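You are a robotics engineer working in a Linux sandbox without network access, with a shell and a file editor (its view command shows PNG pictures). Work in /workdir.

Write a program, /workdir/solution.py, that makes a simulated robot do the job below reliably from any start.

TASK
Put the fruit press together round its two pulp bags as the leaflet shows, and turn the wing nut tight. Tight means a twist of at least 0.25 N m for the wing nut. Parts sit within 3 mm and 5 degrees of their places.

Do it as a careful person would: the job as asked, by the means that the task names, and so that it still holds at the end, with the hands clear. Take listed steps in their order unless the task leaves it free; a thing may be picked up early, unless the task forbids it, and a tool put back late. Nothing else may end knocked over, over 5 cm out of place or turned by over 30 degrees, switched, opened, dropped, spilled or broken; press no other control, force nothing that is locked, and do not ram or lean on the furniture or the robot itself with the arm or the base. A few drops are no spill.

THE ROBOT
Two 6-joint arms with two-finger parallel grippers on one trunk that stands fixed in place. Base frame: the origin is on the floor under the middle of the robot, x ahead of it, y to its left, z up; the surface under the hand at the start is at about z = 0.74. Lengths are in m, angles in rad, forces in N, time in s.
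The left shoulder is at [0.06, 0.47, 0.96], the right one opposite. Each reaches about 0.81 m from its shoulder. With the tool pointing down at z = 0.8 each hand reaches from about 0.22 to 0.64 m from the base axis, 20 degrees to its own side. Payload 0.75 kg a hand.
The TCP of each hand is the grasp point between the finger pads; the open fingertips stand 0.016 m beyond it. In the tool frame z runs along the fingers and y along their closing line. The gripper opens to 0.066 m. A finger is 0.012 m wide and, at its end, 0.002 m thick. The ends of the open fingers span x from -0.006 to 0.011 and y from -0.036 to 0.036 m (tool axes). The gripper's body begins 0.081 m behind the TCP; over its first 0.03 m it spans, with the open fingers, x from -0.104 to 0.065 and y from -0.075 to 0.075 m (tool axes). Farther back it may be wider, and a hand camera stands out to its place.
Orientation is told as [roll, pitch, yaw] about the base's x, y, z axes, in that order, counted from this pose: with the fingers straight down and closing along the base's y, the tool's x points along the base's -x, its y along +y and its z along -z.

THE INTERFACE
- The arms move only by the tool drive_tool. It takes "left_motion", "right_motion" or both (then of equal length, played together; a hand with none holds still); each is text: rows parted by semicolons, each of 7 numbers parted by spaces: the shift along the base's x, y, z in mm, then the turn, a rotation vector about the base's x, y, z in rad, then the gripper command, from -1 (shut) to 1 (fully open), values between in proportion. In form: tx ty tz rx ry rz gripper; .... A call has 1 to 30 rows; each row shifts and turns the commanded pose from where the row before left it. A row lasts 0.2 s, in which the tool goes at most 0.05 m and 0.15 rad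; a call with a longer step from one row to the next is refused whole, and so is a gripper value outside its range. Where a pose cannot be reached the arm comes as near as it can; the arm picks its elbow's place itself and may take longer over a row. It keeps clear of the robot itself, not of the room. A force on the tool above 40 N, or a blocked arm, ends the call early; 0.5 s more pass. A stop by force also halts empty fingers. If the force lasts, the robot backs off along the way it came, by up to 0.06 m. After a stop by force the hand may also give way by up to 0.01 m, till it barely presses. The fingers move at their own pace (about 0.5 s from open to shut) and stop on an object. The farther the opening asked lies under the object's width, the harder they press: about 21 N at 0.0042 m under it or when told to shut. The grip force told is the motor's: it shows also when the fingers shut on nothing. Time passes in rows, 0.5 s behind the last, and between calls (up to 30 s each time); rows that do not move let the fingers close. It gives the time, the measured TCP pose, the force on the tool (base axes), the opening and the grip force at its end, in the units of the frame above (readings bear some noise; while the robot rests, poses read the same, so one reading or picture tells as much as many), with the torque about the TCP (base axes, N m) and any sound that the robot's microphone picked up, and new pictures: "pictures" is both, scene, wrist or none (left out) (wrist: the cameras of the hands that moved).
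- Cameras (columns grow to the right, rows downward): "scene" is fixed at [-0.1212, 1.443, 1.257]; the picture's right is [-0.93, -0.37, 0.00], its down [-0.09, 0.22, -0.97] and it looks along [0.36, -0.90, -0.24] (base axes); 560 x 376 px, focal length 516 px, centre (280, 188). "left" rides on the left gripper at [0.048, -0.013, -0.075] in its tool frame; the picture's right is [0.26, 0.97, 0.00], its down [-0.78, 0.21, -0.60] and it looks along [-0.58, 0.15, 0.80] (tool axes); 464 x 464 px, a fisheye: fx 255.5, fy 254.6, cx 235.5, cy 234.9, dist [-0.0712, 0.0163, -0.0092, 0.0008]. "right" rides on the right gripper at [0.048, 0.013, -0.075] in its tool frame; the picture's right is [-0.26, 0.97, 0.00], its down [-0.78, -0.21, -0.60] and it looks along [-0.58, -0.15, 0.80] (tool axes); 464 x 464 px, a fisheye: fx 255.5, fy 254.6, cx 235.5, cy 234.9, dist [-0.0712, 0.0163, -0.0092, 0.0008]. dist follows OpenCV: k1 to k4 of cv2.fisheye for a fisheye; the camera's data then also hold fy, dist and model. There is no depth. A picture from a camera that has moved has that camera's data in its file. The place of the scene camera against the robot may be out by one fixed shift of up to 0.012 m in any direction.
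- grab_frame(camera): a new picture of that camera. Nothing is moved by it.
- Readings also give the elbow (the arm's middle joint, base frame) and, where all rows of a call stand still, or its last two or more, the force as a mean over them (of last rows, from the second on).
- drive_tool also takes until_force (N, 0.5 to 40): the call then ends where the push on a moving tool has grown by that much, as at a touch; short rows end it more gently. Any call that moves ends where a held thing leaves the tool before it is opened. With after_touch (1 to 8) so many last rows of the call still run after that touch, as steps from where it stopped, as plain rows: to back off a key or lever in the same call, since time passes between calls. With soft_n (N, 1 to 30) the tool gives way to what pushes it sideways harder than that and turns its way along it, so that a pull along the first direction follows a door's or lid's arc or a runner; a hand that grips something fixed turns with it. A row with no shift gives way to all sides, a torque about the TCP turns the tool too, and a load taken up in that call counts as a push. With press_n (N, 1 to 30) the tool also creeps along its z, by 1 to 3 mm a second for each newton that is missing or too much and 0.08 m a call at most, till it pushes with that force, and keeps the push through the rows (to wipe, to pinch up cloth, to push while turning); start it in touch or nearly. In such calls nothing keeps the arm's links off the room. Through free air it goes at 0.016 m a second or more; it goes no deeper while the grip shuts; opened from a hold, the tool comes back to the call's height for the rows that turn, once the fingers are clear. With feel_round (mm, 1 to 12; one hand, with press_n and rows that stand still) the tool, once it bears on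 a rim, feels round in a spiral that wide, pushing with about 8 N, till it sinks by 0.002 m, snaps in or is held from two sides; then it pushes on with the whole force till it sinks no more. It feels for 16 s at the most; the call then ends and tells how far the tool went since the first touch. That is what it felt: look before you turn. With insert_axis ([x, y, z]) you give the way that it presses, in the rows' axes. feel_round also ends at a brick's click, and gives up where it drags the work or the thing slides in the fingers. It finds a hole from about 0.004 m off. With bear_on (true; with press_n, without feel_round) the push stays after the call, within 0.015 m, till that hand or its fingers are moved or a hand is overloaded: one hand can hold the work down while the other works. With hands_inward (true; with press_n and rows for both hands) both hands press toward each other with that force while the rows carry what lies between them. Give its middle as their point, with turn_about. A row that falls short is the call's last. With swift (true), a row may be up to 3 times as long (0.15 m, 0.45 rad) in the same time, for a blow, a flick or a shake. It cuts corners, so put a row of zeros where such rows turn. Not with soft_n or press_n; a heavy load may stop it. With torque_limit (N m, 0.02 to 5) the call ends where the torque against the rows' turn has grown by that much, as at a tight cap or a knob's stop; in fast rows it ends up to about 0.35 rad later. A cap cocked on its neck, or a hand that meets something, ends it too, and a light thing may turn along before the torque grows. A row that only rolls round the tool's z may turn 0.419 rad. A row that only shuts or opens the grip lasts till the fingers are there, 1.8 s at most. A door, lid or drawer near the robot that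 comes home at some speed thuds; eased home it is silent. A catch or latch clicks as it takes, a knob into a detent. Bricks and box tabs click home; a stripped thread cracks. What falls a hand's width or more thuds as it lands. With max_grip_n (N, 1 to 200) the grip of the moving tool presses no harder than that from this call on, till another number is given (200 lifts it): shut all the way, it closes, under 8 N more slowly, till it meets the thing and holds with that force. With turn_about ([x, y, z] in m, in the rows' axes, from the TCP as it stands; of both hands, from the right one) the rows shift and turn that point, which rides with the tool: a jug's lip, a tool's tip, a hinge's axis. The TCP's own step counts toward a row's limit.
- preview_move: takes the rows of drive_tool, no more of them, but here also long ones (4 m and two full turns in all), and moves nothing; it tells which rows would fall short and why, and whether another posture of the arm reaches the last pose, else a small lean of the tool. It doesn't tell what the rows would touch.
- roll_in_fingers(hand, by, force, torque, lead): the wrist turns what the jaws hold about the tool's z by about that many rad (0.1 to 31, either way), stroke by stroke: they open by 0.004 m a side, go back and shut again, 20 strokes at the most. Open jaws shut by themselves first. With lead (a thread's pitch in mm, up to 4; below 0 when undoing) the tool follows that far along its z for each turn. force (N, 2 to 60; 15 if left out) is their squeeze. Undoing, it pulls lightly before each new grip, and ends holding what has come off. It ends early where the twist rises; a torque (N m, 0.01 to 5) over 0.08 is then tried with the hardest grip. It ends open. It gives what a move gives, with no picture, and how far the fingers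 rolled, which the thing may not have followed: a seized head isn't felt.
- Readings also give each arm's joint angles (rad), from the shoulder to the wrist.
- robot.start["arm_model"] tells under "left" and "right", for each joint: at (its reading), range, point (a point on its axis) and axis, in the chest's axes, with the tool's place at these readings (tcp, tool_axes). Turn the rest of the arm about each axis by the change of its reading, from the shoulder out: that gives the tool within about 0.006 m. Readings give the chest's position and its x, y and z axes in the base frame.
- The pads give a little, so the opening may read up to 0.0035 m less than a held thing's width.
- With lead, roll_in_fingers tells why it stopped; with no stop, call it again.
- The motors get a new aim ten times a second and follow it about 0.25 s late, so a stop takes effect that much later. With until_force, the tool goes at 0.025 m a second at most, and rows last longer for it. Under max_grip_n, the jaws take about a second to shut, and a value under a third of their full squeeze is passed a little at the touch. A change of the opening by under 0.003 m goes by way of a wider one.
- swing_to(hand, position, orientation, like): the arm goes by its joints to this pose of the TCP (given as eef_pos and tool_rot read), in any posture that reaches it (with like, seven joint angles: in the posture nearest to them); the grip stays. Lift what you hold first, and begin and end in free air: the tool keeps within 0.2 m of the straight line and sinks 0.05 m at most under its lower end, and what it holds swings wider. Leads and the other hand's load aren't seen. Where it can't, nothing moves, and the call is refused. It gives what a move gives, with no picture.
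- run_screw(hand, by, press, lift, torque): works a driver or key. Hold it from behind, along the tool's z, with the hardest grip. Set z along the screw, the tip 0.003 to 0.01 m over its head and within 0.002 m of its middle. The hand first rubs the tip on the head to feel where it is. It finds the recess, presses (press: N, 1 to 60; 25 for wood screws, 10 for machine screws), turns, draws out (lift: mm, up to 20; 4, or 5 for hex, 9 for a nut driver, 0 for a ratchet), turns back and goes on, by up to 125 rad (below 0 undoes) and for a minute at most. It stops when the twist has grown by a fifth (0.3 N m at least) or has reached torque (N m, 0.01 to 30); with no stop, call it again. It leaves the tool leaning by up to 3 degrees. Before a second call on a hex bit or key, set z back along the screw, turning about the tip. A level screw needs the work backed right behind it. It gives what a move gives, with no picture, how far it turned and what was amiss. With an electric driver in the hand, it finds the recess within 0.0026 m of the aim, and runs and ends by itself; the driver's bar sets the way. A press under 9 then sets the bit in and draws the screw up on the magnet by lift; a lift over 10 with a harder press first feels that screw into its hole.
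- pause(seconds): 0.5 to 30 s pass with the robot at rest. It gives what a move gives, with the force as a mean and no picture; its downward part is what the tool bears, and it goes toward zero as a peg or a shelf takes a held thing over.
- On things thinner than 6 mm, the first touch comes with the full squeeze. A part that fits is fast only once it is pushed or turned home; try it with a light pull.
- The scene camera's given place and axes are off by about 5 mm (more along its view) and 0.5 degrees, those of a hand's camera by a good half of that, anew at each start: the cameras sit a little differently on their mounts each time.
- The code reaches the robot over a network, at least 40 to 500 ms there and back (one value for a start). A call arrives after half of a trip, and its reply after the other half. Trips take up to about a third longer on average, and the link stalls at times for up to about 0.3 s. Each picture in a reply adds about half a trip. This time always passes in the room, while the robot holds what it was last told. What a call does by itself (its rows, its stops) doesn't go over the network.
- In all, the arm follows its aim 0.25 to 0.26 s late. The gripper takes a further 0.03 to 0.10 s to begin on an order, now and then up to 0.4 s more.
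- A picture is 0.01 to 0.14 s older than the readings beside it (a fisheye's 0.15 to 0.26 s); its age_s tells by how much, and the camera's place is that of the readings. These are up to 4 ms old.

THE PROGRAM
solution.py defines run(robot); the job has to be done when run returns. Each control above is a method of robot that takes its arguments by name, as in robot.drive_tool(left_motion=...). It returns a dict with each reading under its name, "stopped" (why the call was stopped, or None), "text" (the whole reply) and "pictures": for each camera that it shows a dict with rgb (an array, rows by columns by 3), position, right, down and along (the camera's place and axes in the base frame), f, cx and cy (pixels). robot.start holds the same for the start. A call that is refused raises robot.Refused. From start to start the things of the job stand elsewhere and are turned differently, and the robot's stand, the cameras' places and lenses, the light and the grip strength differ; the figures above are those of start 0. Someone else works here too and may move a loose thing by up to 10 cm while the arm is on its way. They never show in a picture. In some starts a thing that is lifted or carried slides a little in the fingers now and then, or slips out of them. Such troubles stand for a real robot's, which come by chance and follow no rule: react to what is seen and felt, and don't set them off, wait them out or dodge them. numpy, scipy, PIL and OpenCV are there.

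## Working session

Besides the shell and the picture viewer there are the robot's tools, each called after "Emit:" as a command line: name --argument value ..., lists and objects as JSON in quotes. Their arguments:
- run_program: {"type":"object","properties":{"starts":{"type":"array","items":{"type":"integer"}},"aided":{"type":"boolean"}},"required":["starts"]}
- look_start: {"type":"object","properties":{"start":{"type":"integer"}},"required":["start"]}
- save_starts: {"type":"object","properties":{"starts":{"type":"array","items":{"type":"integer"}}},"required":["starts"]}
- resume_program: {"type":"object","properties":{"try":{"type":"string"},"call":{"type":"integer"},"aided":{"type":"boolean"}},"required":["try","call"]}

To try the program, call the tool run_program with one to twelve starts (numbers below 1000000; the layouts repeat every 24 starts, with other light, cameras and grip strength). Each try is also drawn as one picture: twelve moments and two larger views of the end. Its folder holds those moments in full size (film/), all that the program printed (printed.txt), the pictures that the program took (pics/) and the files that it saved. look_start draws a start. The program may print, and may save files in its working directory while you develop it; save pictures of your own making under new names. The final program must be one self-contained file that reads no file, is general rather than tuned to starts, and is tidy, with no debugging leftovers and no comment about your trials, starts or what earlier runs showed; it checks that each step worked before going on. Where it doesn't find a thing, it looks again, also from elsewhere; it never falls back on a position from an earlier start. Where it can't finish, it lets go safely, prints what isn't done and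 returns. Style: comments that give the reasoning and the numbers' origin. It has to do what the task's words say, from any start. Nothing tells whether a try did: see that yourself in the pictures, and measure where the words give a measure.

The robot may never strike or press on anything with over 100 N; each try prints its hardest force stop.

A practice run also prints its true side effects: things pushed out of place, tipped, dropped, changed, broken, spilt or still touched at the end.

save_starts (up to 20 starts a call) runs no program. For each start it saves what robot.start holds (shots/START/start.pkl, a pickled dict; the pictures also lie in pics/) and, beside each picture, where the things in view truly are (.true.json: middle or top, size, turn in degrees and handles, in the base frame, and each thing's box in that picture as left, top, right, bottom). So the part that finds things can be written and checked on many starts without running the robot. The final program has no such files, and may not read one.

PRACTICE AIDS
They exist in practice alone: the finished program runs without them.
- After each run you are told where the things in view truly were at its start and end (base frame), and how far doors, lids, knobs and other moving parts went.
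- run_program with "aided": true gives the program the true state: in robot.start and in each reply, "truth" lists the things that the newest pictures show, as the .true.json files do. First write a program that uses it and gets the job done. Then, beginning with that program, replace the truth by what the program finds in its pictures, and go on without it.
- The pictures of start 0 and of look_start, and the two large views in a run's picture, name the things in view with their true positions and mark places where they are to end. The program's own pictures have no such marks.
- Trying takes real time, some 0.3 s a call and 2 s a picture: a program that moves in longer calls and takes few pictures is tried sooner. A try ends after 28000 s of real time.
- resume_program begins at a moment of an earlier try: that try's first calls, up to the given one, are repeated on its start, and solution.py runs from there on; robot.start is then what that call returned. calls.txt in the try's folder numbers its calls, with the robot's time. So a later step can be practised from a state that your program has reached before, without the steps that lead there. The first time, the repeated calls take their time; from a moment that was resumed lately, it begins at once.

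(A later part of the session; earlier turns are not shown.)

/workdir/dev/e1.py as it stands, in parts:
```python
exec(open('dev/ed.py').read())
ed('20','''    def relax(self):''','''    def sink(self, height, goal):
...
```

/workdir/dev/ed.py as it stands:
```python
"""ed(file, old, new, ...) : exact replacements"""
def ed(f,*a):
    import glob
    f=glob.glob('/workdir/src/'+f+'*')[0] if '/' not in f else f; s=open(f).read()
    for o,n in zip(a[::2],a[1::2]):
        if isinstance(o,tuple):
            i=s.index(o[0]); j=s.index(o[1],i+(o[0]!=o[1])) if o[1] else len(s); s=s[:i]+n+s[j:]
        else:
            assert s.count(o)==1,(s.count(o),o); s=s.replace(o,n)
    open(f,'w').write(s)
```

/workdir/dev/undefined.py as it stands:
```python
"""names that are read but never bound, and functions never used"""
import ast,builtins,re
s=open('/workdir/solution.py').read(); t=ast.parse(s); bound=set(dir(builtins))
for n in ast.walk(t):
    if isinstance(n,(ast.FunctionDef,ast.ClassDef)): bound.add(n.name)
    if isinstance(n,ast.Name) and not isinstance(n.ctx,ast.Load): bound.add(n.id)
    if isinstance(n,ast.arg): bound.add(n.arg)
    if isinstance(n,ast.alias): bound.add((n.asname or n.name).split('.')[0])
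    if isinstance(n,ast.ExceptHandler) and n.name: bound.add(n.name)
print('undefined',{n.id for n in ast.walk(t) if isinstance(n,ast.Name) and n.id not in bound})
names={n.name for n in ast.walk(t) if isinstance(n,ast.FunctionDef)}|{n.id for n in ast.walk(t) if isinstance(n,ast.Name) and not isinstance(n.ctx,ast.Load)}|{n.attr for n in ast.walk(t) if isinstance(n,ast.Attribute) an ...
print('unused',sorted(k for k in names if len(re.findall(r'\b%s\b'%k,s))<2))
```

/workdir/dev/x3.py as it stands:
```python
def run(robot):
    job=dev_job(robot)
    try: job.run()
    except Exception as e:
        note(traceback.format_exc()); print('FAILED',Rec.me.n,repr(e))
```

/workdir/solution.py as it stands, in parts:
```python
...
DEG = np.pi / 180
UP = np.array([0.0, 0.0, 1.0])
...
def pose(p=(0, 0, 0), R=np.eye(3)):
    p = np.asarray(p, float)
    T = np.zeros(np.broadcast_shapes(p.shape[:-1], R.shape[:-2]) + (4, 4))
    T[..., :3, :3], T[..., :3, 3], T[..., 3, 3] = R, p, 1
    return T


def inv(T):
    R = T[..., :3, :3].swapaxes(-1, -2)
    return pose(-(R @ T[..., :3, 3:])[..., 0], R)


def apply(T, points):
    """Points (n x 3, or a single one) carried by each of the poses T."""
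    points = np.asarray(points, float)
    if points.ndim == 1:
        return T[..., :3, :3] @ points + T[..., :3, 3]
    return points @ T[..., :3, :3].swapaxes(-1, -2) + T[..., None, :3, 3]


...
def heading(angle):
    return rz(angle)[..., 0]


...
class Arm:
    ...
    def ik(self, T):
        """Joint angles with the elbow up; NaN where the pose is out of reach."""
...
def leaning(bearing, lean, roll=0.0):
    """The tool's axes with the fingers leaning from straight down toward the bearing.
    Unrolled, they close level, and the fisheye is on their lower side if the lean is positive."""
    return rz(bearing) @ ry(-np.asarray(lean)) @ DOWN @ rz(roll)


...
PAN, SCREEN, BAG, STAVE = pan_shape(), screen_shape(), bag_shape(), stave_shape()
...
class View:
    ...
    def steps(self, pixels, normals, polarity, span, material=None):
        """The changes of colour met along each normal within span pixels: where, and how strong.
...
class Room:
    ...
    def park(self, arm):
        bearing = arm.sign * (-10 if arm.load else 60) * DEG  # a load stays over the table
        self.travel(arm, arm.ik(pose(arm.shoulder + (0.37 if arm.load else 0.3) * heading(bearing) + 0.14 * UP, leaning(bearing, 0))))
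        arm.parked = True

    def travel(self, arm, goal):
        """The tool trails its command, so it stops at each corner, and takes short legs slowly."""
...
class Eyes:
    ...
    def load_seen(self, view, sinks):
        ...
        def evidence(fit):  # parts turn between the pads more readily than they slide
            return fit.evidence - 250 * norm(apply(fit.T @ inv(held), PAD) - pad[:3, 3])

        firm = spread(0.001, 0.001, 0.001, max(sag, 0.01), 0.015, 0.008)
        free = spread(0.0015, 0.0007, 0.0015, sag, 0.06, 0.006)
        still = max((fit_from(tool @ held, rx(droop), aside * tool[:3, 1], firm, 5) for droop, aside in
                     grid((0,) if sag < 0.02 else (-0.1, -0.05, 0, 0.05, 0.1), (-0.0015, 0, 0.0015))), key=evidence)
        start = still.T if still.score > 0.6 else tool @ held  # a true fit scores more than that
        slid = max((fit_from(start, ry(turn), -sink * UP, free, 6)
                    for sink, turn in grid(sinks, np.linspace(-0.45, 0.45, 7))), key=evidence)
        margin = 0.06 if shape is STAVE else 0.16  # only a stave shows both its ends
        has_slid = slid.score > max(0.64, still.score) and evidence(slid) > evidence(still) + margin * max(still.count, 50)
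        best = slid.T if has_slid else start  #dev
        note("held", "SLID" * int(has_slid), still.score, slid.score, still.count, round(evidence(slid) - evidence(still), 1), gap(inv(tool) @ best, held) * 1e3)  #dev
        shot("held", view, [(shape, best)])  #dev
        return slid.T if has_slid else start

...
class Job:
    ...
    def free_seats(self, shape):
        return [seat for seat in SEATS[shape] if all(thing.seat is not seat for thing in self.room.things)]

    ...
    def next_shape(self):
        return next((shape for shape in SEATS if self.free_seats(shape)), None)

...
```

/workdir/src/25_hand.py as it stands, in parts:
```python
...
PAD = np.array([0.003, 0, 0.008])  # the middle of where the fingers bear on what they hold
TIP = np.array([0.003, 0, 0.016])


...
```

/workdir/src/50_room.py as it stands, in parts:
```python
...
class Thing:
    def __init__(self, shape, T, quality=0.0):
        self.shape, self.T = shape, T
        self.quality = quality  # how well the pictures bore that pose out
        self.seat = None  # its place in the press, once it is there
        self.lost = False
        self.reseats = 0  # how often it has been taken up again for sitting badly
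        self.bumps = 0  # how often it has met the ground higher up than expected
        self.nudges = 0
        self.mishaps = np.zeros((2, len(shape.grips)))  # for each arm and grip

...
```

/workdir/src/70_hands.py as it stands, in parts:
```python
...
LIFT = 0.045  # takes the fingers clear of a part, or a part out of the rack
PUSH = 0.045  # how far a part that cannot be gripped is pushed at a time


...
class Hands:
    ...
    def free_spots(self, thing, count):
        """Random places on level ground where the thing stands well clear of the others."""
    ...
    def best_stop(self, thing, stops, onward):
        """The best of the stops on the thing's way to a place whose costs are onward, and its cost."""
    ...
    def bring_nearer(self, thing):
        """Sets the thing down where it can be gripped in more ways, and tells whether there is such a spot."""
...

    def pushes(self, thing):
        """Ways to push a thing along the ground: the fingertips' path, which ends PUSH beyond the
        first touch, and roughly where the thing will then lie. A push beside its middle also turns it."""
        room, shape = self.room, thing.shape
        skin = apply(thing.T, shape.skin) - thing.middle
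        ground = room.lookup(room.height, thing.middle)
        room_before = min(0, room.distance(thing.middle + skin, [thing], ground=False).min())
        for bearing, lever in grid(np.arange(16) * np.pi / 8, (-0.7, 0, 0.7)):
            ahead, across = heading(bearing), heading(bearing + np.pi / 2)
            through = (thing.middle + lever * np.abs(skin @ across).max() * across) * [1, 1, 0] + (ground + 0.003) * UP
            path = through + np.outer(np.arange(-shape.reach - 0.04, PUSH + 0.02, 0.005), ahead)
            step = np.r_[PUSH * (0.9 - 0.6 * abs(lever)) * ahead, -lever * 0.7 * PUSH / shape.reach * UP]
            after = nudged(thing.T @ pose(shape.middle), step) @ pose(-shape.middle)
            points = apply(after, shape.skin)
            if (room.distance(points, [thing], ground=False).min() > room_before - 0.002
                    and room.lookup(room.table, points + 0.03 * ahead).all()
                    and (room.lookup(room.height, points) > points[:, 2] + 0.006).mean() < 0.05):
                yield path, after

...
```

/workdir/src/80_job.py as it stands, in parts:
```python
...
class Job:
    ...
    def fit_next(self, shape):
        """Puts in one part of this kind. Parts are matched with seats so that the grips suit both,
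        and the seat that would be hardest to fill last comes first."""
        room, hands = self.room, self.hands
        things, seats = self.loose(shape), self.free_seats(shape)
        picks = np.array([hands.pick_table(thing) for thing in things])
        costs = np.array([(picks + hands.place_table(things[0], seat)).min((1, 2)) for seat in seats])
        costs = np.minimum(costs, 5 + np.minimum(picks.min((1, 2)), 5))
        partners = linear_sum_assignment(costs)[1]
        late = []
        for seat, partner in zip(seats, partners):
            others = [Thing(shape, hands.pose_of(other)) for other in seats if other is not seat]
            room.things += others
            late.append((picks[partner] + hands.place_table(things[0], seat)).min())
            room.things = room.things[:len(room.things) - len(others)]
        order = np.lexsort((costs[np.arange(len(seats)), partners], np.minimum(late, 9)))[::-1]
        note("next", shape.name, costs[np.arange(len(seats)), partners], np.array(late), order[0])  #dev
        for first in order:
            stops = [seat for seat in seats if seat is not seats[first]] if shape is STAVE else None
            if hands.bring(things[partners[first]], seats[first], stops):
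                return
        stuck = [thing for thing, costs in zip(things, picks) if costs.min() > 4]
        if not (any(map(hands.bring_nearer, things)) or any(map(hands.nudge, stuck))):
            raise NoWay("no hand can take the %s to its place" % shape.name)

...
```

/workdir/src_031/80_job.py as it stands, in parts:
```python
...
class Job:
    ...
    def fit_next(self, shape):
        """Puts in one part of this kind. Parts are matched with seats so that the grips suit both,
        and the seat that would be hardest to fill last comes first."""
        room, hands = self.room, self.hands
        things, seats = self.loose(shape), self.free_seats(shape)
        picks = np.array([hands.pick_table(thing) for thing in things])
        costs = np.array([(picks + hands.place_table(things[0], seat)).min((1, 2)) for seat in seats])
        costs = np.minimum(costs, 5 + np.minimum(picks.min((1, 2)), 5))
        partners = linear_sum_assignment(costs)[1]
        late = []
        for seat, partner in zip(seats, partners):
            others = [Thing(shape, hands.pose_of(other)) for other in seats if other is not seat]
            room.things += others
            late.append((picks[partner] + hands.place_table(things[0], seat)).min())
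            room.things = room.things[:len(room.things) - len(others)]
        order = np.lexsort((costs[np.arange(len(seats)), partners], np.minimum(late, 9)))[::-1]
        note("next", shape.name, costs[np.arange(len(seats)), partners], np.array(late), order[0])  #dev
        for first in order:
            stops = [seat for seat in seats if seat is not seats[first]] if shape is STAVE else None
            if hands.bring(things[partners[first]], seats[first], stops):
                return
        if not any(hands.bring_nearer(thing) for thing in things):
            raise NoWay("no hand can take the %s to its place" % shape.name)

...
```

```bash
cd /workdir; cat src/30_shapes.py
```

```text
# ---------------------------------------------------------------- the parts' shapes
class Solids:
    """A union of solids, each the overlap of a box and a tube round that box's z axis."""

    def __init__(self, items=()):
        self.items = list(items)  # (pose, low corner, high corner, inner radius, outer radius)
        if self.items:
            frames, self.low, self.high, self.inner, self.outer = (np.array(v, float) for v in zip(*self.items))
            self.into = inv(frames)

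    def __add__(self, other):
        return Solids(self.items + other.items)

    def at(self, T):
        return Solids((T @ frame, *rest) for frame, *rest in self.items)

    def distance(self, points):
        """From each point to the nearest solid; below 0 inside."""
        local = apply(self.into, points)
        radius = np.hypot(local[..., 0], local[..., 1])
        x, y, z = np.moveaxis(np.maximum(self.low[:, None] - local, local - self.high[:, None]), -1, 0)
        bore = np.where(self.inner > 0, self.inner, -1)[:, None]
        flat = np.maximum(self.corner(x, y), np.maximum(radius - self.outer[:, None], bore - radius))
        return self.corner(flat, z).min(0)

    @staticmethod
    def corner(a, b):
        return np.where((a > 0) & (b > 0), np.hypot(a, b), np.maximum(a, b))

    def corners(self, margin):
        """For each solid, 24 points whose convex hull takes it in with the margin."""
        reach = np.minimum(self.outer + margin, 1)[:, None, None] * heading(np.arange(12) * np.pi / 6 + 0.2)
        points = np.concatenate([reach - UP, reach + UP], 1).clip(self.low[:, None] - margin, self.high[:, None] + margin)
        return apply(inv(self.into), points)

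    def hide(self, eye, points, skin=0.0003):
        """Which points are hidden from the eye; those within skin of a surface lie on it."""
        if not self.items:
            return np.zeros(len(points), bool)
        start = apply(self.into, eye)[:, None]
        ray = apply(self.into, points) - start + 1e-12
        a, b = (self.low[:, None] + skin - start) / ray, (self.high[:, None] - skin - start) / ray
        enter, leave = np.minimum(a, b).max(-1).clip(0, None), np.maximum(a, b).min(-1).clip(None, 1)
        start, ray = start[..., :2], ray[..., :2]
        nearest = np.clip(-(start * ray).sum(-1) / (ray * ray).sum(-1), enter, leave)
        near, first, last = (norm(start + t[..., None] * ray, axis=-1) for t in (nearest, enter, leave))
        return ((enter < leave) & (near < self.outer[:, None] - skin)
                & (np.maximum(first, last) > self.inner[:, None] + skin)).any(0)


def block(low, high, frame=np.eye(4)):
    return Solids([(frame, low, high, -1, 9)])


def tube(inner, outer, bottom, top, low=(-9, -9)):
    return Solids([(np.eye(4), (*low, bottom), (9, 9, top), inner or -1, outer)])


class Grip(NamedTuple):
    T: np.ndarray  # the tool's pose in the part's axes
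    width: float
    opening: float
    cost: float
    scoops: int = 0  # +-1 if the finger on that side of the tool's y goes under a bag, see scoop()


class Shape:
    """What a kind of part looks like, what room it takes, and how it can be held."""

    def __init__(self, name, material=UNKNOWN, turns=1, reversible_about=None):
        """It looks the same turns times in one turn about z, and upside down about the given height."""
        self.name, self.material = name, material
        self.plain = material in (OAK, PINK, CHERRY)  # whether it shows its colour all over, unlike metal
        self.alike = pose(R=rz(2 * np.pi * np.arange(turns) / turns))
        if reversible_about:
            self.alike = np.vstack([self.alike, self.alike @ pose(2 * reversible_about * UP, rx(np.pi))])
        self.nearly_alike = [np.eye(4)]  # turns that are told apart by small features only
        self.edges = np.zeros((0, 3, 3))  # a point, the edge's direction, the way to its brighter side
        self.barrels = []  # round sides, whose outline depends on the eye: radius and heights
        self.solids = Solids()
        self.grips = []

    def add(self, points, along, brighter=(0, 0, 0)):
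        self.edges = np.concatenate([self.edges, np.stack(np.broadcast_arrays(points, along, brighter), 1)])

    def line(self, a, b, count, frame=np.eye(4), brighter=(0, 0, 0)):
        a, b = apply(frame, [a, b])
        self.add(a + np.outer(np.arange(count) + 0.5, b - a) / count, unit(b - a), frame[:3, :3] @ brighter)

    def arc(self, radius, z, count, half=np.pi, brighter=0):
        out = heading(half * ((2 * np.arange(count) + 1) / count - 1))
        self.add(radius * out + z * UP, np.cross(UP, out), brighter * out)

    def barrel(self, radius, bottom, top, count):
        self.barrels += [(radius, bottom + (top - bottom) * (i + 0.5) / count) for i in range(count)]

    def ring(self, inner, outer, bottom, top, count, sides):
        self.solids += tube(inner, outer, bottom, top)
        self.arc(outer, bottom, count)
        self.arc(outer, top, count)
        self.barrel(outer, bottom, top, sides)

    def box(self, low, high, counts, frame=np.eye(4)):
        self.solids += block(low, high, frame)
        for corner in itertools.product(*zip(low, high)):
            for axis in range(3):
                if corner[axis] == low[axis]:
                    self.line(corner, np.where(np.arange(3) == axis, high, corner), counts[axis], frame)

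    def pinch(self, point, turn, width, leans, cost=0.0, gap=0.006):
        """Adds grips that close along y, turned about z, and open by gap a side. The pads lie at
        the point or, where the fingertips would have no room, a little short of it."""
        for lean, short in itertools.product(np.radians(leans), (0, 0.003, 0.006)):
            R = leaning(turn, lean)
            # With the fisheye on top, the fingers hide what hangs from them.
            price = cost + 100 * short + 0.8 * (lean - 0.15) ** 2 + max(0, -lean)
            self.grips.append(Grip(pose(point - R @ (PAD + short * UP), R), width,
                                   min(width + 2 * gap, FULL_OPENING), price))

    def done(self, bulk=None, coloured=(0, 1)):
        """bulk is a simpler body to keep clear of; coloured, the heights between which the part shows
        its material. Grips that run into the part itself are dropped."""
        self.bulk = bulk or self.solids
        points = self.edges[:, 0]
        self.middle = (points.min(0) + points.max(0)) / 2
        self.reach = norm(points - self.middle, axis=1).max()
        self.skin = points[::1 + len(points) // 80]
        # Points just inside the edges show the part's colour from wherever it is seen.
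        inner = RANDOM.choice(points, 4000) + RANDOM.normal(0, 0.002, (4000, 3))
        inner = inner[(coloured[0] < inner[:, 2]) & (inner[:, 2] < coloured[1])]
        depth = -self.solids.distance(inner)
        self.body = inner[depth > 0.4 * depth.max()][:48]
        # Points deep inside it still do so if it lies a pixel or two off.
        inner = RANDOM.uniform(inner.min(0), inner.max(0), (20000, 3))
        depth = -self.solids.distance(inner)
        self.core = inner[depth > min(0.7 * depth.max(), 0.005)][:64]
        outer = RANDOM.choice(self.body, 1000) + RANDOM.normal(0, 0.02, (1000, 3))
        self.halo = outer[(self.solids.distance(outer) > 0.012) & (outer[:, 2] > 0)][:16]
        self.grips = [grip for grip in self.grips if min(
            self.solids.distance(apply(grip.T, BALLS + grip.opening * BALL_TRAVEL)) - BALL_RADII) > 0.0003]
        return self

    def with_part(self, part, height):
        """The same shape with a round part on its axis."""
        both = copy.copy(self)
        both.edges = np.concatenate([self.edges, part.edges + np.outer([height, 0, 0], UP)])
        both.barrels = self.barrels + [(radius, z + height) for radius, z in part.barrels]
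        both.solids = self.solids + part.solids.at(pose(height * UP))
        return both

    def outline(self, eye):
        """The edges as seen from the eye (in the shape's own axes), hidden ones too."""
        if not self.barrels:
            return self.edges
        radius, z = np.tile(np.array(self.barrels).T, 2)
        aside = np.arccos(np.minimum(1, radius / norm(eye[:2]))) * np.repeat([1, -1], len(self.barrels))
        points = radius[:, None] * heading(math.atan2(eye[1], eye[0]) + aside) + np.outer(z, UP)
        points = points[self.solids.distance(points) < 0.001]  # a bag has only half of its barrel
        return np.concatenate([self.edges, np.stack(np.broadcast_arrays(points, UP, 0 * UP), 1)])


# The sizes (m) were measured in close pictures. Each part's origin is in the middle of its base.
FLOOR, SOCKET_TOP, RIM_TOP, SPINDLE_TOP = 0.0428, 0.0643, 0.0607, 0.2  # the pan, above the table
PAN_RADIUS, SOCKET_RADIUS = 0.105, 0.0633
FEET = 0.083 * heading(np.radians([60, 180, 300]))  # each is 0.026 across
SPOUT = np.array([[x, 0, 0.044] for x in (0.114, 0.119, 0.124, 0.128)])


def pan_shape():
    """x points at the spout."""
    s = Shape("pan", RED)
    s.solids = tube(0, 0.105, 0.0396, FLOOR) + tube(0.1015, 0.105, FLOOR, RIM_TOP) + tube(0, 0.007, 0, 0.199)
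    s.arc(0.105, RIM_TOP, 96)
    s.arc(0.1015, RIM_TOP, 96, brighter=1)
    s.arc(0.1056, 0.0396, 96)
    s.arc(0.0991, FLOOR, 96, brighter=-1)
    s.arc(0.007, FLOOR, 12)
    s.arc(0.0058, SPINDLE_TOP, 24)
    s.barrel(0.007, FLOOR, 0.196, 30)
    for k in range(8):
        frame = pose(R=rz(k * np.pi / 4))
        for near, far, side in ((0.0552, 0.0586, -1), (0.0682, 0.0714, 1)):
            s.solids += block((near, -0.0238, FLOOR), (far, 0.0238, SOCKET_TOP), frame)
            s.solids += block((0.0552, side * 0.0221 - 0.0017, FLOOR), (0.0714, side * 0.0221 + 0.0017, SOCKET_TOP),
                              frame)
            s.line((0.0586, side * 0.0205, SOCKET_TOP), (0.0682, side * 0.0205, SOCKET_TOP), 3, frame, (0, side, 0))
            s.line((0.0586, side * 0.0238, SOCKET_TOP), (0.0714, side * 0.0238, SOCKET_TOP), 3, frame, (0, -side, 0))
            s.line((0.0714, side * 0.0238, FLOOR), (0.0714, side * 0.0238, SOCKET_TOP), 5, frame)
        # The walls' tops catch the light, and their feet lie in shadow.
        for x, half, z, brighter in ((0.0552, 0.0238, SOCKET_TOP, 1), (0.0586, 0.0205, SOCKET_TOP, -1),
                                     (0.0682, 0.0205, SOCKET_TOP, 1), (0.0714, 0.0238, SOCKET_TOP, -1),
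                                     (0.0552, 0.0238, FLOOR, -1), (0.0714, 0.0238, FLOOR, 1)):
            s.line((x, -half, z), (x, half, z), 8, frame, (brighter, 0, 0))
    return s.done(tube(0, 0.105, 0, FLOOR) + tube(0.1015, 0.105, 0, RIM_TOP) + tube(0.0552, 0.0755, 0, SOCKET_TOP)
                  + tube(0, 0.007, 0, SPINDLE_TOP) + block((0.1, -0.008, 0), (0.137, 0.008, 0.045)), (0, RIM_TOP))


def screen_shape():
    s = Shape("drain screen", WHITE, 24)
    s.ring(0.008, 0.0524, 0, 0.003, 48, 0)
    s.ring(0.008, 0.011, 0.003, 0.022, 16, 4)
    s.arc(0.008, 0.022, 16, brighter=1)
    s.pinch((0, 0, 0.014), 0, 0.022, (0, 20, 30, 36, 42, 48, -50, -56), gap=0.005)
    return s.done()


def scoop(side, slant, opening):
    """The tool's pose in a bag's axes, with one finger 12 mm deep in the end of the notch and the other
    over the round face. That is the only hold on a bag that lies on its flat face."""
    R = ry(slant) @ DOWN @ rz(side * np.pi / 2)
    return pose((0.0108, 0, 0.079) - R @ (PAD[0], -side * opening / 2, 0.004), R)


def bag_shape():
    """Half a ring; x points from the flat face to the round one."""
    s = Shape("pulp bag", PINK, reversible_about=0.04)
    flat, inner, outer, bottom, top = 0.0025, 0.0138, 0.0505, 0.002, 0.078  # its edges are rounded
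    s.solids = tube(inner, outer, bottom, top, low=(flat, -9))
    s.barrel(outer, bottom, top, 14)
    for z in (bottom, top):
        s.arc(outer, z, 32, half=math.acos(flat / outer))
        s.arc(inner, z, 8, half=math.acos(flat / inner))
    for side in (1, -1):
        s.line((flat, side * outer, bottom), (flat, side * outer, top), 12)
        for z in (bottom, top):
            s.line((flat, side * inner, z), (flat, side * outer, z), 7)
        # Beside the notch the fingers clear the spindle. A finger that reaches right into the notch
        # wedges there, so the slanting grips rest on its corner.
        s.pinch((0.0265, -side * 0.021, 0.07), side * np.pi / 2, 0.047, (-35, -20, 0, 20, 30, 40, 50), gap=0.007)
        for turn in (np.pi / 2, -np.pi / 2):
            s.pinch(0.0315 * heading(side * 62 * DEG) + 0.07 * UP, side * 62 * DEG + turn, 0.041, (0, 20, 35, 50),
                    cost=1.5, gap=0.005)
        # Any flatter, and the hand's rail would be on the table.
        s.grips.append(Grip(scoop(side, 30 * DEG, FULL_OPENING), 0.046, FULL_OPENING, 4.0, side))
    return s.done(tube(inner, outer + 0.001, 0, top + 0.003, low=(flat, -9)))


def stave_shape():
    """x runs through its thickness."""
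    s = Shape("stave", OAK, 2, reversible_about=0.055)
    s.box((-0.0044, -0.0198, 0), (0.0044, 0.0198, 0.11), (8, 10, 12))
    for lean in (0, 12, 24, 36, 48, 58):
        s.pinch((0, -0.01 * math.sin(lean * DEG), 0.098), np.pi / 2, 0.009, [lean], gap=0.005)
    s.pinch((0, 0, 0.099), 0, 0.04, (0, 15, 30, 45, 58, 70), cost=0.6, gap=0.004)
    s.pinch((0, 0, 0.08), 0, 0.04, [70], cost=2.5, gap=0.004)  # for one that has fallen over
    return s.done()


def hoop_shape():
    """An eight-sided skirt, flared at its foot, under a flange; the two lugs stand on the y axis."""
    s = Shape("basket hoop", WHITE, 2)
    s.nearly_alike = pose(R=rz(np.arange(4) * np.pi / 4))
    half, bulk = math.tan(np.pi / 8), tube(0.057, 0.078, 0, 0.021)
    for k in range(8):
        frame = pose(R=rz(k * np.pi / 4))
        s.solids += block((0.0685, -0.071 * half, 0), (0.071, 0.071 * half, 0.021), frame)
        s.solids += block((0.0573, -0.071 * half, 0.018), (0.071, 0.071 * half, 0.021), frame)
        for x, z in ((0.0724, 0), (0.071, 0.021), (0.0573, 0.021)):
            s.line((x, -x * half, z), (x, x * half, z), 8, frame)
    for side in (1, -1):
        lug = (0.0624, -0.0128, 0.021), (0.0674, 0.0128, 0.0403)
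        s.box(*lug, (1, 6, 5), pose(R=rz(side * np.pi / 2)))
        bulk += block(*lug, pose(R=rz(side * np.pi / 2)))
        s.pinch((0, side * 0.065, 0.0345), 0, 0.006, (0, 12, 24, 36, 45))
    return s.done(bulk, (0.018, 0.021))  # skirt and lugs mirror what is round them


def plate_shape():
    s = Shape("pressing plate", CHERRY, 24)
    s.ring(0.0075, 0.0544, 0, 0.0135, 56, 2)
    s.ring(0.0075, 0.0197, 0.0135, 0.049, 28, 6)
    s.arc(0.0075, 0.049, 20, brighter=1)
    s.pinch((0, 0, 0.036), 0, 0.04, (0, 12, 24, 36, 45))
    return s.done()


def washer_shape():
    s = Shape("thrust washer", BRASS, 24, reversible_about=0.003)
    s.ring(0.0078, 0.0212, 0.0005, 0.0055, 36, 1)
    s.arc(0.0078, 0.0055, 16)
    for lean in (0, 12, 24, 36, 45):  # the lowest corner of the fingertips ends 0.5 mm over its base
        ahead, down = math.sin(lean * DEG), math.cos(lean * DEG)
        s.pinch((-0.004 * ahead, 0, 0.0005 + 0.008 * down + 0.0055 * ahead), 0, 0.042, [lean], cost=lean / 60)
    return s.done()


def nut_shape():
    """The wings lie along x."""
    s = Shape("wing nut", RED, 2)
    s.ring(0.0075, 0.016, 0, 0.026, 28, 5)
    s.arc(0.0075, 0.026, 16)
    wing = (0.0155, 0.006), (0.04, 0.0135), (0.0445, 0.03), (0.041, 0.036), (0.028, 0.0355), (0.0155, 0.0256)
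    for turn in (0, np.pi):
        s.solids += block((0.016, -0.004, 0.0015), (0.045, 0.004, 0.022), pose(R=rz(turn) @ ry(-17 * DEG)))
        for y, (a, b, count) in itertools.product((0.004, -0.004), zip(wing, wing[1:], (6, 5, 2, 3, 4))):
            s.line((a[0], y, a[1]), (b[0], y, b[1]), count, pose(R=rz(turn)))
    s.pinch((-PAD[0], 0, 0.014), 0, 0.032, [0])  # with the hub on the axis that the hand rolls about
    for turn in (0, -22, 22, -40, 40):  # farther round, the fingers would meet the wings
        s.pinch((0, 0, 0.014), turn * DEG, 0.032, (0, 15, 30, 42, 54), cost=0.1 + abs(turn) / 40)
    for side in (1, -1):  # on its side, it offers only the hub above the wings
        s.pinch((0, -side * 0.0155, 0.018), side * np.pi / 2, 0.03, [54], cost=4)
    return s.done()


def fingers_shape():
    """The outline of the open fingers as their own fisheye sees it, in the tool's axes."""
    s = Shape("fingers")
    for side in (1, -1):
        s.line((-0.0014, side * 0.0331, 0.015), (-0.0171, side * 0.0374, -0.029), 20, brighter=(0, -side, 0))
        s.line((0.0086, side * 0.0365, 0.015), (0.0169, side * 0.0527, -0.025), 20, brighter=(1, 0, 0))
        s.line((-0.001, side * 0.0331, 0.0157), (0.007, side * 0.0331, 0.0157), 8, brighter=(0, 0, 1))
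    return s


PAN, SCREEN, BAG, STAVE = pan_shape(), screen_shape(), bag_shape(), stave_shape()
HOOP, PLATE, WASHER, NUT = hoop_shape(), plate_shape(), washer_shape(), nut_shape()
FINGERS = fingers_shape()
```

```bash
cd /workdir; ls runs/031_start1030 | head -30; head -c 1500 runs/031_start1030/calls.txt; ls runs/031_start1030/pics | head; ls runs/031_start1030/pics | wc -l; cat runs/031_start1030/printed.txt; df -h . | tail -1; cat dev/build.py
```

```text
calls.txt
film
film.png
log.pkl
notes.txt
pics
press.pkl
printed.txt
shots.pkl
solution.py
state_0.pkl
state_111.pkl
state_125.pkl
state_130.pkl
state_171.pkl
state_178.pkl
state_184.pkl
state_225.pkl
state_228.pkl
state_69.pkl
state_90.pkl
1 0.9 s swing_to
2 4.6 s drive_tool
3 5.6 s swing_to
4 11.8 s drive_tool
5 14.7 s drive_tool
6 14.9 s grab_frame
7 17.2 s drive_tool
8 17.4 s grab_frame
9 19.5 s drive_tool
10 19.7 s grab_frame
11 22.2 s drive_tool
12 22.4 s grab_frame
13 25.7 s drive_tool
14 25.9 s grab_frame
15 28.6 s drive_tool
16 28.8 s grab_frame
17 31.1 s drive_tool
18 31.3 s grab_frame
19 33.7 s drive_tool
20 34.0 s grab_frame
21 36.8 s drive_tool
22 37.0 s grab_frame
23 42.9 s drive_tool
24 45.8 s drive_tool
25 46.0 s grab_frame
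26 48.3 s drive_tool
27 48.5 s grab_frame
28 50.6 s drive_tool
29 50.8 s grab_frame
30 53.3 s drive_tool
31 53.5 s grab_frame
32 56.8 s drive_tool
33 57.0 s grab_frame
34 59.7 s drive_tool
35 59.9 s grab_frame
36 62.1 s drive_tool
37 62.4 s grab_frame
38 64.8 s drive_tool
39 65.0 s grab_frame
40 67.9 s drive_tool
41 68.1 s grab_frame
42 72.4 s drive_tool
43 72.6 s grab_frame
44 77.8 s drive_tool
45 78.1 s grab_frame
46 80.2 s drive_tool
47 83.2 s drive_tool
48 83.4 s grab_frame
49 85.1 s drive_tool
50 89.2 s drive_tool
51 89.5 s grab_frame
52 95.8 s drive_tool
53 96.0 s grab_frame
54 98.8 s drive_tool
55 99.1 s grab_frame
56 105.6 s drive_tool
57 111.5 s drive_tool
58 111.8 s grab_frame
59 118.1 s drive_tool
60 118.3 s grab_frame
61 122.3 s drive_tool
62 124.2 s drive_tool
63 124.5 s grab_frame
64 129.4 s drive_tool
65 129.6 s grab_frame
66 132.3 s drive_tool
67 132.5 s grab_frame
68 137.4 s drive_tool
69 137.7 s grab_frame
70 152.4 s drive_tool
71 152.6 s grab_frame
72 154.0 000_left.json
000_left.png
000_right.json
000_right.png
000_scene.json
000_scene.png
008_left.json
008_left.png
011_left.json
011_left.png
116
Setback: the pulp bag is not where it was.
Setback: no hand can take the pulp bag to its place.
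Setback: no hand can take the pulp bag to its place.
Setback: no hand can take the pulp bag to its place.
Setback: no hand can take the pulp bag to its place.
Setback: no hand can take the pulp bag to its place.
Setback: no hand can take the pulp bag to its place.
Setback: no hand can take the pulp bag to its place.
Not done: not in place: pulp bag (1), stave (8), basket hoop (1), pressing plate (1), thrust washer (1), wing nut (1); the wing nut is not tight.
/dev/vda        252G   15G   67G  19% /
"""build.py [extra.py ...]: concatenates src/*.py (and dev extras) into solution.py; with no extras the #dev lines are stripped"""
import sys,glob
s=''.join(open(f).read() for f in sorted(glob.glob('/workdir/src/*.py')))
if len(sys.argv)==1: s=''.join(l for l in s.splitlines(True) if not l.rstrip().endswith('#dev'))
for f in sys.argv[1:]: s+='\n'+open(f).read()
open('/workdir/solution.py','w').write(s.rstrip()+'\n'); compile(s,'solution.py','exec'); print(s.count('\n'),'lines')
```

```bash
cd /workdir; cat src/27_colours.py src/40_vision.py; sed -n 58,70p src/60_eyes.py
```

```text
# ---------------------------------------------------------------- colours
# A colour is told as log(red / green), log(green / blue) and log(red), less the same for the table
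# in that camera, which takes out the light and the camera's cast. Each material lies along a line
# from lit to shaded. The ends, and the scatter round the line, were measured in pictures.
UNSEEN, UNKNOWN, GLARE, PINE, WALNUT, OAK, CHERRY, RED, PINK, BRASS, WHITE = range(11)
COLOURS = ((PINE, (-0.04, -0.01, 0.05), (0.04, 0.04, -0.4), 0.025),  # the table
           (WALNUT, (0.11, 0.02, -0.3), (0.17, 0.10, -0.8), 0.028),  # the boards
           (WALNUT, (0.07, 0.01, -0.03), (0.11, 0.02, -0.3), 0.025),  # the same, overexposed
           (OAK, (0.16, 0.21, -0.1), (0.33, 0.38, -0.9), 0.04),  # the staves
           (OAK, (0.08, 0.09, 0.18), (0.12, 0.14, 0.0), 0.022),  # the same, lit from straight above
           (CHERRY, (0.14, -0.11, -0.25), (0.36, 0.12, -1.1), 0.028),  # the plate
           (RED, (0.24, -0.20, -0.3), (0.70, -0.19, -0.7), 0.03),  # the pan and the nut, glossy
           (RED, (0.60, -0.08, -0.9), (1.50, -0.20, -1.4), 0.09),
           (PINK, (0.31, -0.29, -0.25), (0.56, -0.30, -1.2), 0.035),  # the bags
           (PINK, (0.45, -0.24, -0.9), (0.50, -0.14, -1.3), 0.04),
           (BRASS, (-0.08, 0.25, 0.1), (0.20, 0.90, -0.4), 0.08),  # the washer
           (WHITE, (-0.14, -0.23, 0.0), (-0.02, -0.09, -0.6), 0.03))  # steel and paper


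def tints(rgb):
    red, green, blue = np.moveaxis(np.log(rgb + np.float32(6)), -1, 0)
    return np.stack([red - green, green - blue, red], -1)


def materials(tint):
    """The likeliest material for each tint."""
    best, labels = np.full(tint.shape[:-1], np.inf), np.full(tint.shape[:-1], UNKNOWN, np.uint8)
    for label, lit, shaded, scatter in COLOURS:
        scale = np.float32([scatter, scatter, 0.22])
        off, line = (tint - np.float32(lit)) / scale, np.float32(np.subtract(shaded, lit)) / scale
        off -= np.clip(off @ line / (line @ line), 0, 1)[..., None] * line
        far = np.einsum("...i,...i", off, off)
        cost = np.where(far < 14, far + 4 * math.log(scatter), np.inf)
        labels[cost < best] = label
        best = np.minimum(best, cost)
    return labels


# ---------------------------------------------------------------- pictures
class View:
    """A picture from a hand's fisheye, with the readings that it was taken at."""

    def __init__(self, arm, picture):
        self.arm, self.read, self.opening = arm, arm.read, arm.opening
        self.image = cv2.GaussianBlur(np.ascontiguousarray(picture["rgb"]), (0, 0), 0.6)
        self.focal = np.float32([picture["f"], picture["fy"]])
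        self.centre = np.float32([picture["cx"], picture["cy"]])
        self.bend = np.float32([*picture["dist"][::-1], 1])
        self.open = self.open_pixels()
        self.call = Rec.me and Rec.me.n  #dev
        self.trim = np.eye(4)  # what is known of this one view's error, in the camera's axes

    @property
    def camera(self):
        """Worked out anew each time, because the calibration keeps improving."""
        return self.arm.fk(self.read + self.arm.offset) @ self.arm.mount @ self.trim

    def pixels(self, points):
        """Where points, given in the camera's axes, show in the picture."""
        radius = np.hypot(points[..., 0], points[..., 1]) + 1e-12
        angle = np.minimum(np.arctan2(radius, points[..., 2]), 1.5)
        scale = angle * np.polyval(self.bend, angle * angle) / radius
        return points[..., :2] * scale[..., None] * self.focal + self.centre

    def sample(self, image, pixels):
        """The image's values at the pixels (any array of them); 0 outside the picture."""
        flat = pixels.reshape(-1, 2).astype(np.float32)
        padded = np.resize(flat, (len(flat) // 1000 + 1, 1000, 2))  # remap takes no very long rows
        values = cv2.remap(image, padded, None, cv2.INTER_LINEAR).reshape(-1, *image.shape[2:])
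        return values[:len(flat)].reshape(pixels.shape[:-1] + image.shape[2:]).astype(np.float32)

    def shows(self, pixels, distance=1.0):
        """Whether the pixels show what lies that far from the camera."""
        return self.sample(self.open, pixels) > np.minimum(1000 * distance, 254)

    def labels(self):
        labels = materials(tints(self.image) - self.arm.table_tint)
        labels[(self.image.max(2) > 250) & (labels != BRASS)] = GLARE
        labels[self.open < 255] = UNSEEN
        return labels

    def project(self, points):
        into = inv(self.camera).astype(np.float32)
        return self.pixels(points.astype(np.float32) @ into[:3, :3].T + into[:3, 3])

    def labels_at(self, points):
        column, row = np.moveaxis(self.project(points) + 0.5, -1, 0).astype(np.int32)
        return self.labels[row.clip(0, self.labels.shape[0] - 1), column.clip(0, self.labels.shape[1] - 1)]

    def open_pixels(self):
        """How far (mm) each pixel sees: 255 into the room, less at the fingers, 0 at the rail and the rim."""
        mask = np.zeros(self.image.shape[:2], np.uint8)
        cv2.circle(mask, tuple(self.centre.astype(int).tolist()), int(1.02 * self.focal[0]), 255, -1)
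        mask[:3], mask[-50:], mask[:, :3], mask[:, -3:] = 0, 0, 0, 0
        depth = np.full_like(mask, 255)
        z = np.linspace(FINGER[0, 0], FINGER[-1, 0], 25)
        back, front, inner, outer = finger_cut(z)
        cuts = apply(inv(self.arm.mount), [np.stack([np.stack([x, side * (self.opening / 2 + y), z], -1) for x in
                                                     np.linspace(back, front, 4) for y in (inner, outer)], 1)
                                           for side in (1, -1)])
        pieces = np.concatenate([cuts[:, 1:], cuts[:, :-1]], 2).reshape(-1, 16, 3)
        for piece in sorted(pieces, key=lambda piece: -norm(piece, axis=1).min()):
            cv2.fillConvexPoly(depth, cv2.convexHull(np.int32(self.pixels(piece))), 1000 * norm(piece, axis=1).min())
        return cv2.erode(np.minimum(mask, depth), np.ones((5, 5)))

    def see_between_fingers(self):
        """The fingers' model is too stout there. They are black, so what is as light as wood is no finger."""
        tint = tints(self.image) - self.arm.table_tint
        wood = np.uint8(np.isin(materials(tint), (PINE, OAK, WALNUT)) & (tint[..., 2] > -1))
        gap = (cv2.dilate(cv2.erode(wood, np.ones((5, 5))), np.ones((9, 9))) > 0) & (0 < self.open) & (self.open < 255)
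        self.open[gap], self.labels[gap] = 255, OAK

    def steps(self, pixels, normals, polarity, span, material=None):
        """The changes of colour met along each normal within span pixels: where, and how strong.
        If a material is given, those count little that have it on neither side."""
        along = np.arange(-span - 1, span + 1.1, 0.5)
        line = pixels[:, None] + along[:, None] * normals[:, None]
        aside = (normals[:, ::-1] * [1, -1])[:, None]
        colours = self.sample(self.image, np.stack([line - aside, line, line + aside])).mean(0)
        change = colours[:, 2:] - colours[:, :-2]
        slope = norm(change, axis=2) * (change.sum(2) * polarity[:, None] >= 0)
        before, peak, after = slope[:, :-2], slope[:, 1:-1], slope[:, 2:]
        where = along[2:-2] + 0.5 * np.clip(0.5 * (before - after) / (before - 2 * peak + after - 1e-6), -0.5, 0.5)
        contrast = np.minimum(peak / (colours[:, 2:-2].mean(2) + 30), 0.4)
        if material:
            sides = line[:, 2:-2] + np.multiply.outer([-3, -1.5, 1.5, 3], normals[:, None])
            contrast *= np.maximum(self.sample(np.uint8(self.labels == material) * 255, sides).max(0) / 255, 0.15)
        return where, contrast * ((peak > before) & (peak >= after))


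class Sight:
    """A view with its camera's pose, and the solids that may hide a part, in the part's outer frame."""

    def __init__(self, view, camera, screens):
        self.view, self.eye, self.into, self.screens = view, camera[:3, 3], inv(camera), screens

    def pixels(self, points):
        return self.view.pixels(points @ self.into[:3, :3].T + self.into[:3, 3])

    def visible(self, shape, T):
        """Those edge points of the shape at T that the picture shows, in the shape's axes."""
        eye = apply(inv(T), self.eye)
        edges = shape.outline(eye)
        edges = edges[self.view.shows(self.pixels(apply(T, edges[:, 0])), norm(edges[:, 0] - eye, axis=1))]
        edges = edges[~shape.solids.hide(eye, edges[:, 0])]
        return edges[~self.screens.hide(self.eye, apply(T, edges[:, 0]), skin=-0.0005)]

    def measure(self, edges, T, span, material=None):
        """For each edge point: how it moves across its edge as T is nudged, and the steps found there."""
        points, along, brighter = (edges @ T[:3, :3].T).swapaxes(0, 1)
        pixels = self.pixels(points + T[:3, 3])
        slopes = (self.pixels(points + T[:3, 3] + 1e-5 * np.eye(3)[:, None]) - pixels) / 1e-5
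        normals = unit(np.einsum("ni,ink->nk", along, slopes))[:, ::-1] * [1, -1]
        across = np.einsum("ink,nk->ni", slopes, normals)
        polarity = np.sign((across * brighter).sum(1))
        return np.hstack([across, np.cross(points, across)]), *self.view.steps(pixels, normals, polarity, span, material)


class Fit:
    """The pose near a guess at which a shape's edges lie on those in the pictures.

    Each edge point is drawn to all steps of colour near it, the more the stronger and nearer they
    are, and 'near' narrows from round to round. score is the share of points that end on a step."""

    def __init__(self, shape, guess, doubt, sights, widths=(5, 3.5, 2.5, 1.5, 1, 0.8), start=None):
        T, prior = guess if start is None else start, np.linalg.inv(doubt)
        for turn, width in enumerate(widths):
            if turn % 2 == 0:
                shown = [sight.visible(shape, T) for sight in sights]
            self.count = sum(map(len, shown))
            self.T, self.information, self.score, self.evidence = T, np.zeros((6, 6)), 0.0, 0.0
            if self.count < 12:
                return
            found = [sight.measure(edges, T, max(3, int(2.5 * width)), shape.plain and shape.material)
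                     for sight, edges in zip(sights, shown)]
            J, where, strength = (np.concatenate(part) for part in zip(*found))
            x, drift = np.zeros(6), gap(T, guess)
            for _ in range(6):
                off = where - (J @ x)[:, None]
                pull = strength ** 2 * np.exp(-0.5 * (off / width) ** 2)
                total = pull.sum(1)
                weight = total / (total + 0.003) / width ** 2
                self.information = J.T @ (J * weight[:, None])
                slope = J.T @ (weight * (pull * off).sum(1) / (total + 1e-12)) - prior @ (drift + x)
                x += np.linalg.solve(self.information + prior, slope)
            T = nudged(T, x)
        hits = (strength * (np.abs(where - (J @ x)[:, None]) < 1)).max(1)
        self.T, self.score = T, np.minimum(hits / 0.08, 1).mean()
        self.evidence = (np.clip((hits - 0.03) / 0.08, 0, 1) - 0.4).sum()  # grain alone makes steps of 0.03
        self.doubt = np.linalg.inv(self.information / 4 + prior)  # neighbouring points err alike


def find_mount(arm, picture):
    """Measures where the fisheye sits on the hand, by where the open fingers show in its picture."""
    view, doubt = View(arm, picture), spread([0.004] * 3, [0.006] * 3)
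    view.open[:] = 255
    fit = Fit(FINGERS, np.eye(4), doubt, [Sight(view, arm.mount, Solids())], widths=(14, 10, 7, 5, 3, 2, 1, 0.8))
    arm.mount_doubt = doubt
    if fit.score > 0.7:
        arm.mount = inv(fit.T) @ arm.mount
        arm.mount_doubt = carried(fit.doubt + spread([0.0003] * 3, [0] * 3), inv(arm.mount), np.zeros(3))


class Calibration:
    """Finds where the hands and their cameras truly are, from sightings of the pan.

    What the motors read differs from the truth by an offset at each joint, and each camera sits a
    little off its told place. The unknowns are these 12 numbers for each arm and the pan's pose."""

    # One sighting's own error: the encoders' steps, and edges that shading shifts a little.
    NOISE = spread([0.0004] * 3, 0.0025, 0.0025, 0.002)

    def __init__(self, arms, pan):
        self.arms, self.pan, self.x = arms, pan, np.zeros(24)
        self.first_mounts = [arm.mount for arm in arms]
        joints = spread(0.025, 0.005, 0.005, 0.05, 0.05, 0.05)
        self.doubt = block_diag(joints, arms[0].mount_doubt, joints, arms[1].mount_doubt,
                                spread(0.05, 0.05, 0.002, 0.002, 0.002, 0.3))
        self.pan_may_have_moved(0, 0)

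    def pan_may_have_moved(self, shift, turn):
        """What is known so far becomes the prior for the sightings to come."""
        self.doubt[24:, 24:] += spread(shift, shift, 0, 0, 0, turn)
        self.prior, self.sightings = (self.x.copy(), self.pan, np.linalg.inv(self.doubt)), []

    def slopes(self, arm, read, point):
        """How the pan, as this arm sees it, moves against the pan itself with each unknown."""
        tool, centres, axes = arm.links(read + arm.offset)
        camera = tool @ arm.mount
        centres, axes = np.vstack([centres, [camera[:3, 3]] * 3]), np.vstack([axes, camera[:3, :3].T])
        turns = np.hstack([np.cross(axes, point - centres), axes])
        J = np.zeros((30, 6))
        first = 12 * self.arms.index(arm)
        J[first:first + 12] = np.vstack([turns[:6], np.hstack([axes[6:], np.zeros((3, 3))]), turns[6:]])
        J[24:] = -np.eye(6)
        return J.T

    def expected_doubt(self, view):
        J = self.slopes(view.arm, view.read, self.pan[:3, 3])
        return J @ self.doubt @ J.T + self.NOISE

    def add(self, view, fit):
        information = fit.information / 4
        weight = information @ np.linalg.inv(np.eye(6) + self.NOISE @ information)
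        self.sightings.append((view.arm, view.read, inv(view.camera) @ fit.T, weight))
        x0, pan0, prior = self.prior
        for _ in range(3):
            H, slope = prior.copy(), prior @ np.r_[self.x - x0, gap(self.pan, pan0)]
            for arm, read, seen, weight in self.sightings:
                T = arm.fk(read + arm.offset) @ arm.mount @ seen
                J, miss = self.slopes(arm, read, T[:3, 3]), gap(T, self.pan)
                if seen is not self.sightings[-1][2]:  # an old sighting that disagrees counts for less
                    weight = weight / (1 + miss @ weight @ miss / 40)
                H += J.T @ weight @ J
                slope += J.T @ weight @ miss
            step = -np.linalg.solve(H, slope)
            self.x, self.pan, self.doubt = self.x + step[:24], nudged(self.pan, step[24:]), np.linalg.inv(H)
            for arm, mount, x in zip(self.arms, self.first_mounts, self.x.reshape(2, 12)):
                arm.plan = arm.plan + x[:6] - arm.offset
                arm.offset, arm.mount = x[:6], mount @ pose(x[6:9], rot(x[9:]))


        views = []
        for arm in self.room.arms:
            for x, y in ((0.3, 0.52), (0.5, 0.5), (0.68, 0.45), (0.66, 0.27), (0.48, 0.29), (0.3, 0.3),
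                         (0.3, 0.08), (0.46, 0.06), (0.62, 0.06)):
                views += self.look_at(np.array([x, arm.sign * y, BOARD]), earlier, [arm], nearest=0.3)
        return views

    def sight_pan(self, view):
        """Where the pan is as this view has it, which is what counts for the hand that took it."""
        expected, doubt = self.calibration.pan, self.calibration.expected_doubt(view)
        starts, unsure = [expected], doubt[0, 0] + doubt[1, 1] > 0.004 ** 2
        if unsure:
            ring, prior = heading(np.arange(24) * np.pi / 12), np.linalg.inv(doubt)
```

```bash
cd /workdir; cp -r src src_032; python - <<'E'
exec(open('dev/ed.py').read())
s=open('src/70_hands.py').read()
i=s.index("\n    def pushes(self, thing):"); s=s[:i]+"\n\n"
s=s.replace("PUSH = 0.045  # how far a part that cannot be gripped is pushed at a time\n","")
open('src/70_hands.py','w').write(s)
ed('25',"TIP = np.array([0.003, 0, 0.016])\n","")
ed('50',"        self.nudges = 0\n","")
ed('80',"""        stuck = [thing for thing, costs in zip(things, picks) if costs.min() > 4]
        if not (any(map(hands.bring_nearer, things)) or any(map(hands.nudge, stuck))):""","""        if not any(hands.bring_nearer(thing) for thing in things):""")
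E
tail -5 src/70_hands.py; grep -n "" src/*.py | grep -v '#dev$' | awk '{l=$0; sub(/^[^:]*:[0-9]*:/,"",l); if (length(l)>120) print length(l), $0}'
```

```text
        if best[1]:
            self.carry(thing, best[1])
        return bool(best[1])


122 src/30_shapes.py:33:        points = np.concatenate([reach - UP, reach + UP], 1).clip(self.low[:, None] - margin, self.high[:, None] + margin)
121 src/40_vision.py:119:        return np.hstack([across, np.cross(points, across)]), *self.view.steps(pixels, normals, polarity, span, material)
134 src/50_room.py:78:        self.travel(arm, arm.ik(pose(arm.shoulder + (0.37 if arm.load else 0.3) * heading(bearing) + 0.14 * UP, leaning(bearing, 0))))
121 src/50_room.py:110:        aside = np.vstack([far * heading(np.arange(8) * np.pi / 4) + up * UP for far, up in ((0.05, 0.01), (0.06, 0.06))]
126 src/55_finding.py:71:    return 30 * np.maximum(0, sunk - 0.003) + np.clip(20 * (afloat - 0.002), 0, 0.2) + 0.1 * np.minimum(1, 1 - upright) ** 0.5
123 src/60_eyes.py:276:        has_slid = slid.score > max(0.64, still.score) and evidence(slid) > evidence(still) + margin * max(still.count, 50)
132 src/70_hands.py:290:                stop, cost = min((stop, cost), self.best_stop(thing, self.free_spots(thing, 400), onward), key=lambda best: best[1])
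121 src/80_job.py:171:        seats = self.free_seats(thing.shape) if to_seat and self.pan_is_near and thing.shape is self.next_shape() else []
```

```bash
cd /workdir; python - <<'E'
exec(open('dev/ed.py').read())
ed('30',"""        points = np.concatenate([reach - UP, reach + UP], 1).clip(self.low[:, None] - margin, self.high[:, None] + margin)
        return apply(inv(self.into), points)""","""        points = np.concatenate([reach - UP, reach + UP], 1)
        return apply(inv(self.into), points.clip(self.low[:, None] - margin, self.high[:, None] + margin))""")
ed('40',"""        return np.hstack([across, np.cross(points, across)]), *self.view.steps(pixels, normals, polarity, span, material)""",
"""        where, strength = self.view.steps(pixels, normals, polarity, span, material)
        return np.hstack([across, np.cross(points, across)]), where, strength""")
ed('50',"""        bearing = arm.sign * (-10 if arm.load else 60) * DEG  # a load stays over the table
        self.travel(arm, arm.ik(pose(arm.shoulder + (0.37 if arm.load else 0.3) * heading(bearing) + 0.14 * UP, leaning(bearing, 0))))""",
"""        turn, reach = (-10, 0.37) if arm.load else (60, 0.3)  # a load stays over the table
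        bearing = arm.sign * turn * DEG
        self.travel(arm, arm.ik(pose(arm.shoulder + reach * heading(bearing) + 0.14 * UP, leaning(bearing, 0))))""",
"""        aside = np.vstack([far * heading(np.arange(8) * np.pi / 4) + up * UP for far, up in ((0.05, 0.01), (0.06, 0.06))]
                          + [np.outer((0.03, 0.06, 0.09, 0.115, 0.16), UP)])""",
"""        ring = heading(np.arange(8) * np.pi / 4)
        aside = np.vstack([0.05 * ring + 0.01 * UP, 0.06 * ring + 0.06 * UP,
                           np.outer((0.03, 0.06, 0.09, 0.115, 0.16), UP)])""")
ed('55',"""    return 30 * np.maximum(0, sunk - 0.003) + np.clip(20 * (afloat - 0.002), 0, 0.2) + 0.1 * np.minimum(1, 1 - upright) ** 0.5""",
"""    return (30 * np.maximum(0, sunk - 0.003) + np.clip(20 * (afloat - 0.002), 0, 0.2)
            + 0.1 * np.clip(1 - upright, 0, 1) ** 0.5)""")
ed('60',"""        margin = 0.06 if shape is STAVE else 0.16  # only a stave shows both its ends
        has_slid = slid.score > max(0.64, still.score) and evidence(slid) > evidence(still) + margin * max(still.count, 50)""",
"""        margin = (0.06 if shape is STAVE else 0.16) * max(still.count, 50)  # only a stave shows both its ends
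        has_slid = slid.score > max(0.64, still.score) and evidence(slid) > evidence(still) + margin""")
ed('70',"""                stop, cost = min((stop, cost), self.best_stop(thing, self.free_spots(thing, 400), onward), key=lambda best: best[1])""",
"""                stop, cost = self.best_stop(thing, [stop] * bool(stop) + self.free_spots(thing, 400), onward)""")
ed('80',"""        seats = self.free_seats(thing.shape) if to_seat and self.pan_is_near and thing.shape is self.next_shape() else []
        for places in (seats, hands.free_spots(thing, 120), hands.free_spots(thing, 400)):""",
"""        due = to_seat and self.pan_is_near and thing.shape is self.next_shape()
        for places in (self.free_seats(thing.shape) * due, hands.free_spots(thing, 120), hands.free_spots(thing, 400)):""")
E
grep -n "def bring(" -A18 src/70_hands.py; python dev/build.py; python dev/undefined.py; awk 'length>120' solution.py; grep -n "#dev\|note(\|shot(\|open(" solution.py
```

```text
282:    def bring(self, thing, place, stops=None):
283-        """Takes the thing to the place, by way of a stop where it changes hands or grips if need be.
284-        Tells whether there is such a way."""
285-        onward = self.place_table(thing, place)
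286-        direct = (self.pick_table(thing) + onward).min()
287-        if direct > 1.5:
288-            stop, cost = self.best_stop(thing, self.free_spots(thing, 120) if stops is None else stops, onward)
289-            if min(cost, direct) > 3:
290-                stop, cost = self.best_stop(thing, [stop] * bool(stop) + self.free_spots(thing, 400), onward)
291-            note("relay", thing.shape.name, direct, cost)  #dev
292-            if np.isinf(min(cost, direct)):
293-                return False
294-            if cost + 1 < direct:
295-                self.carry(thing, stop)
296-        self.carry(thing, place)
297-        return True
298-
299-    def bring_nearer(self, thing):
300-        """Sets the thing down where it can be gripped in more ways, and tells whether there is such a spot."""
2259 lines
undefined set()
unused ['__add__']
```

```bash
cd /workdir; python dev/build.py dev/rec.py dev/x3.py; python dev/undefined.py; cp -r src src_033; python dev/t26.py 2>&1 | tail
```

```text
2380 lines
undefined set()
unused ['__add__', '__getattr__']
took 2.0920090675354004
next wing nut [10.0] [inf] 0
relay wing nut inf inf
no hand can take the wing nut to its place
took 4.3486247062683105
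9.630307632543452
next stave [10.0] [14.4] 0
relay stave 14.4 13.4
carry [0.5148 0.1632 0.7444] False [0.517  0.2832 0.75  ]
took 1.5395445823669434
```

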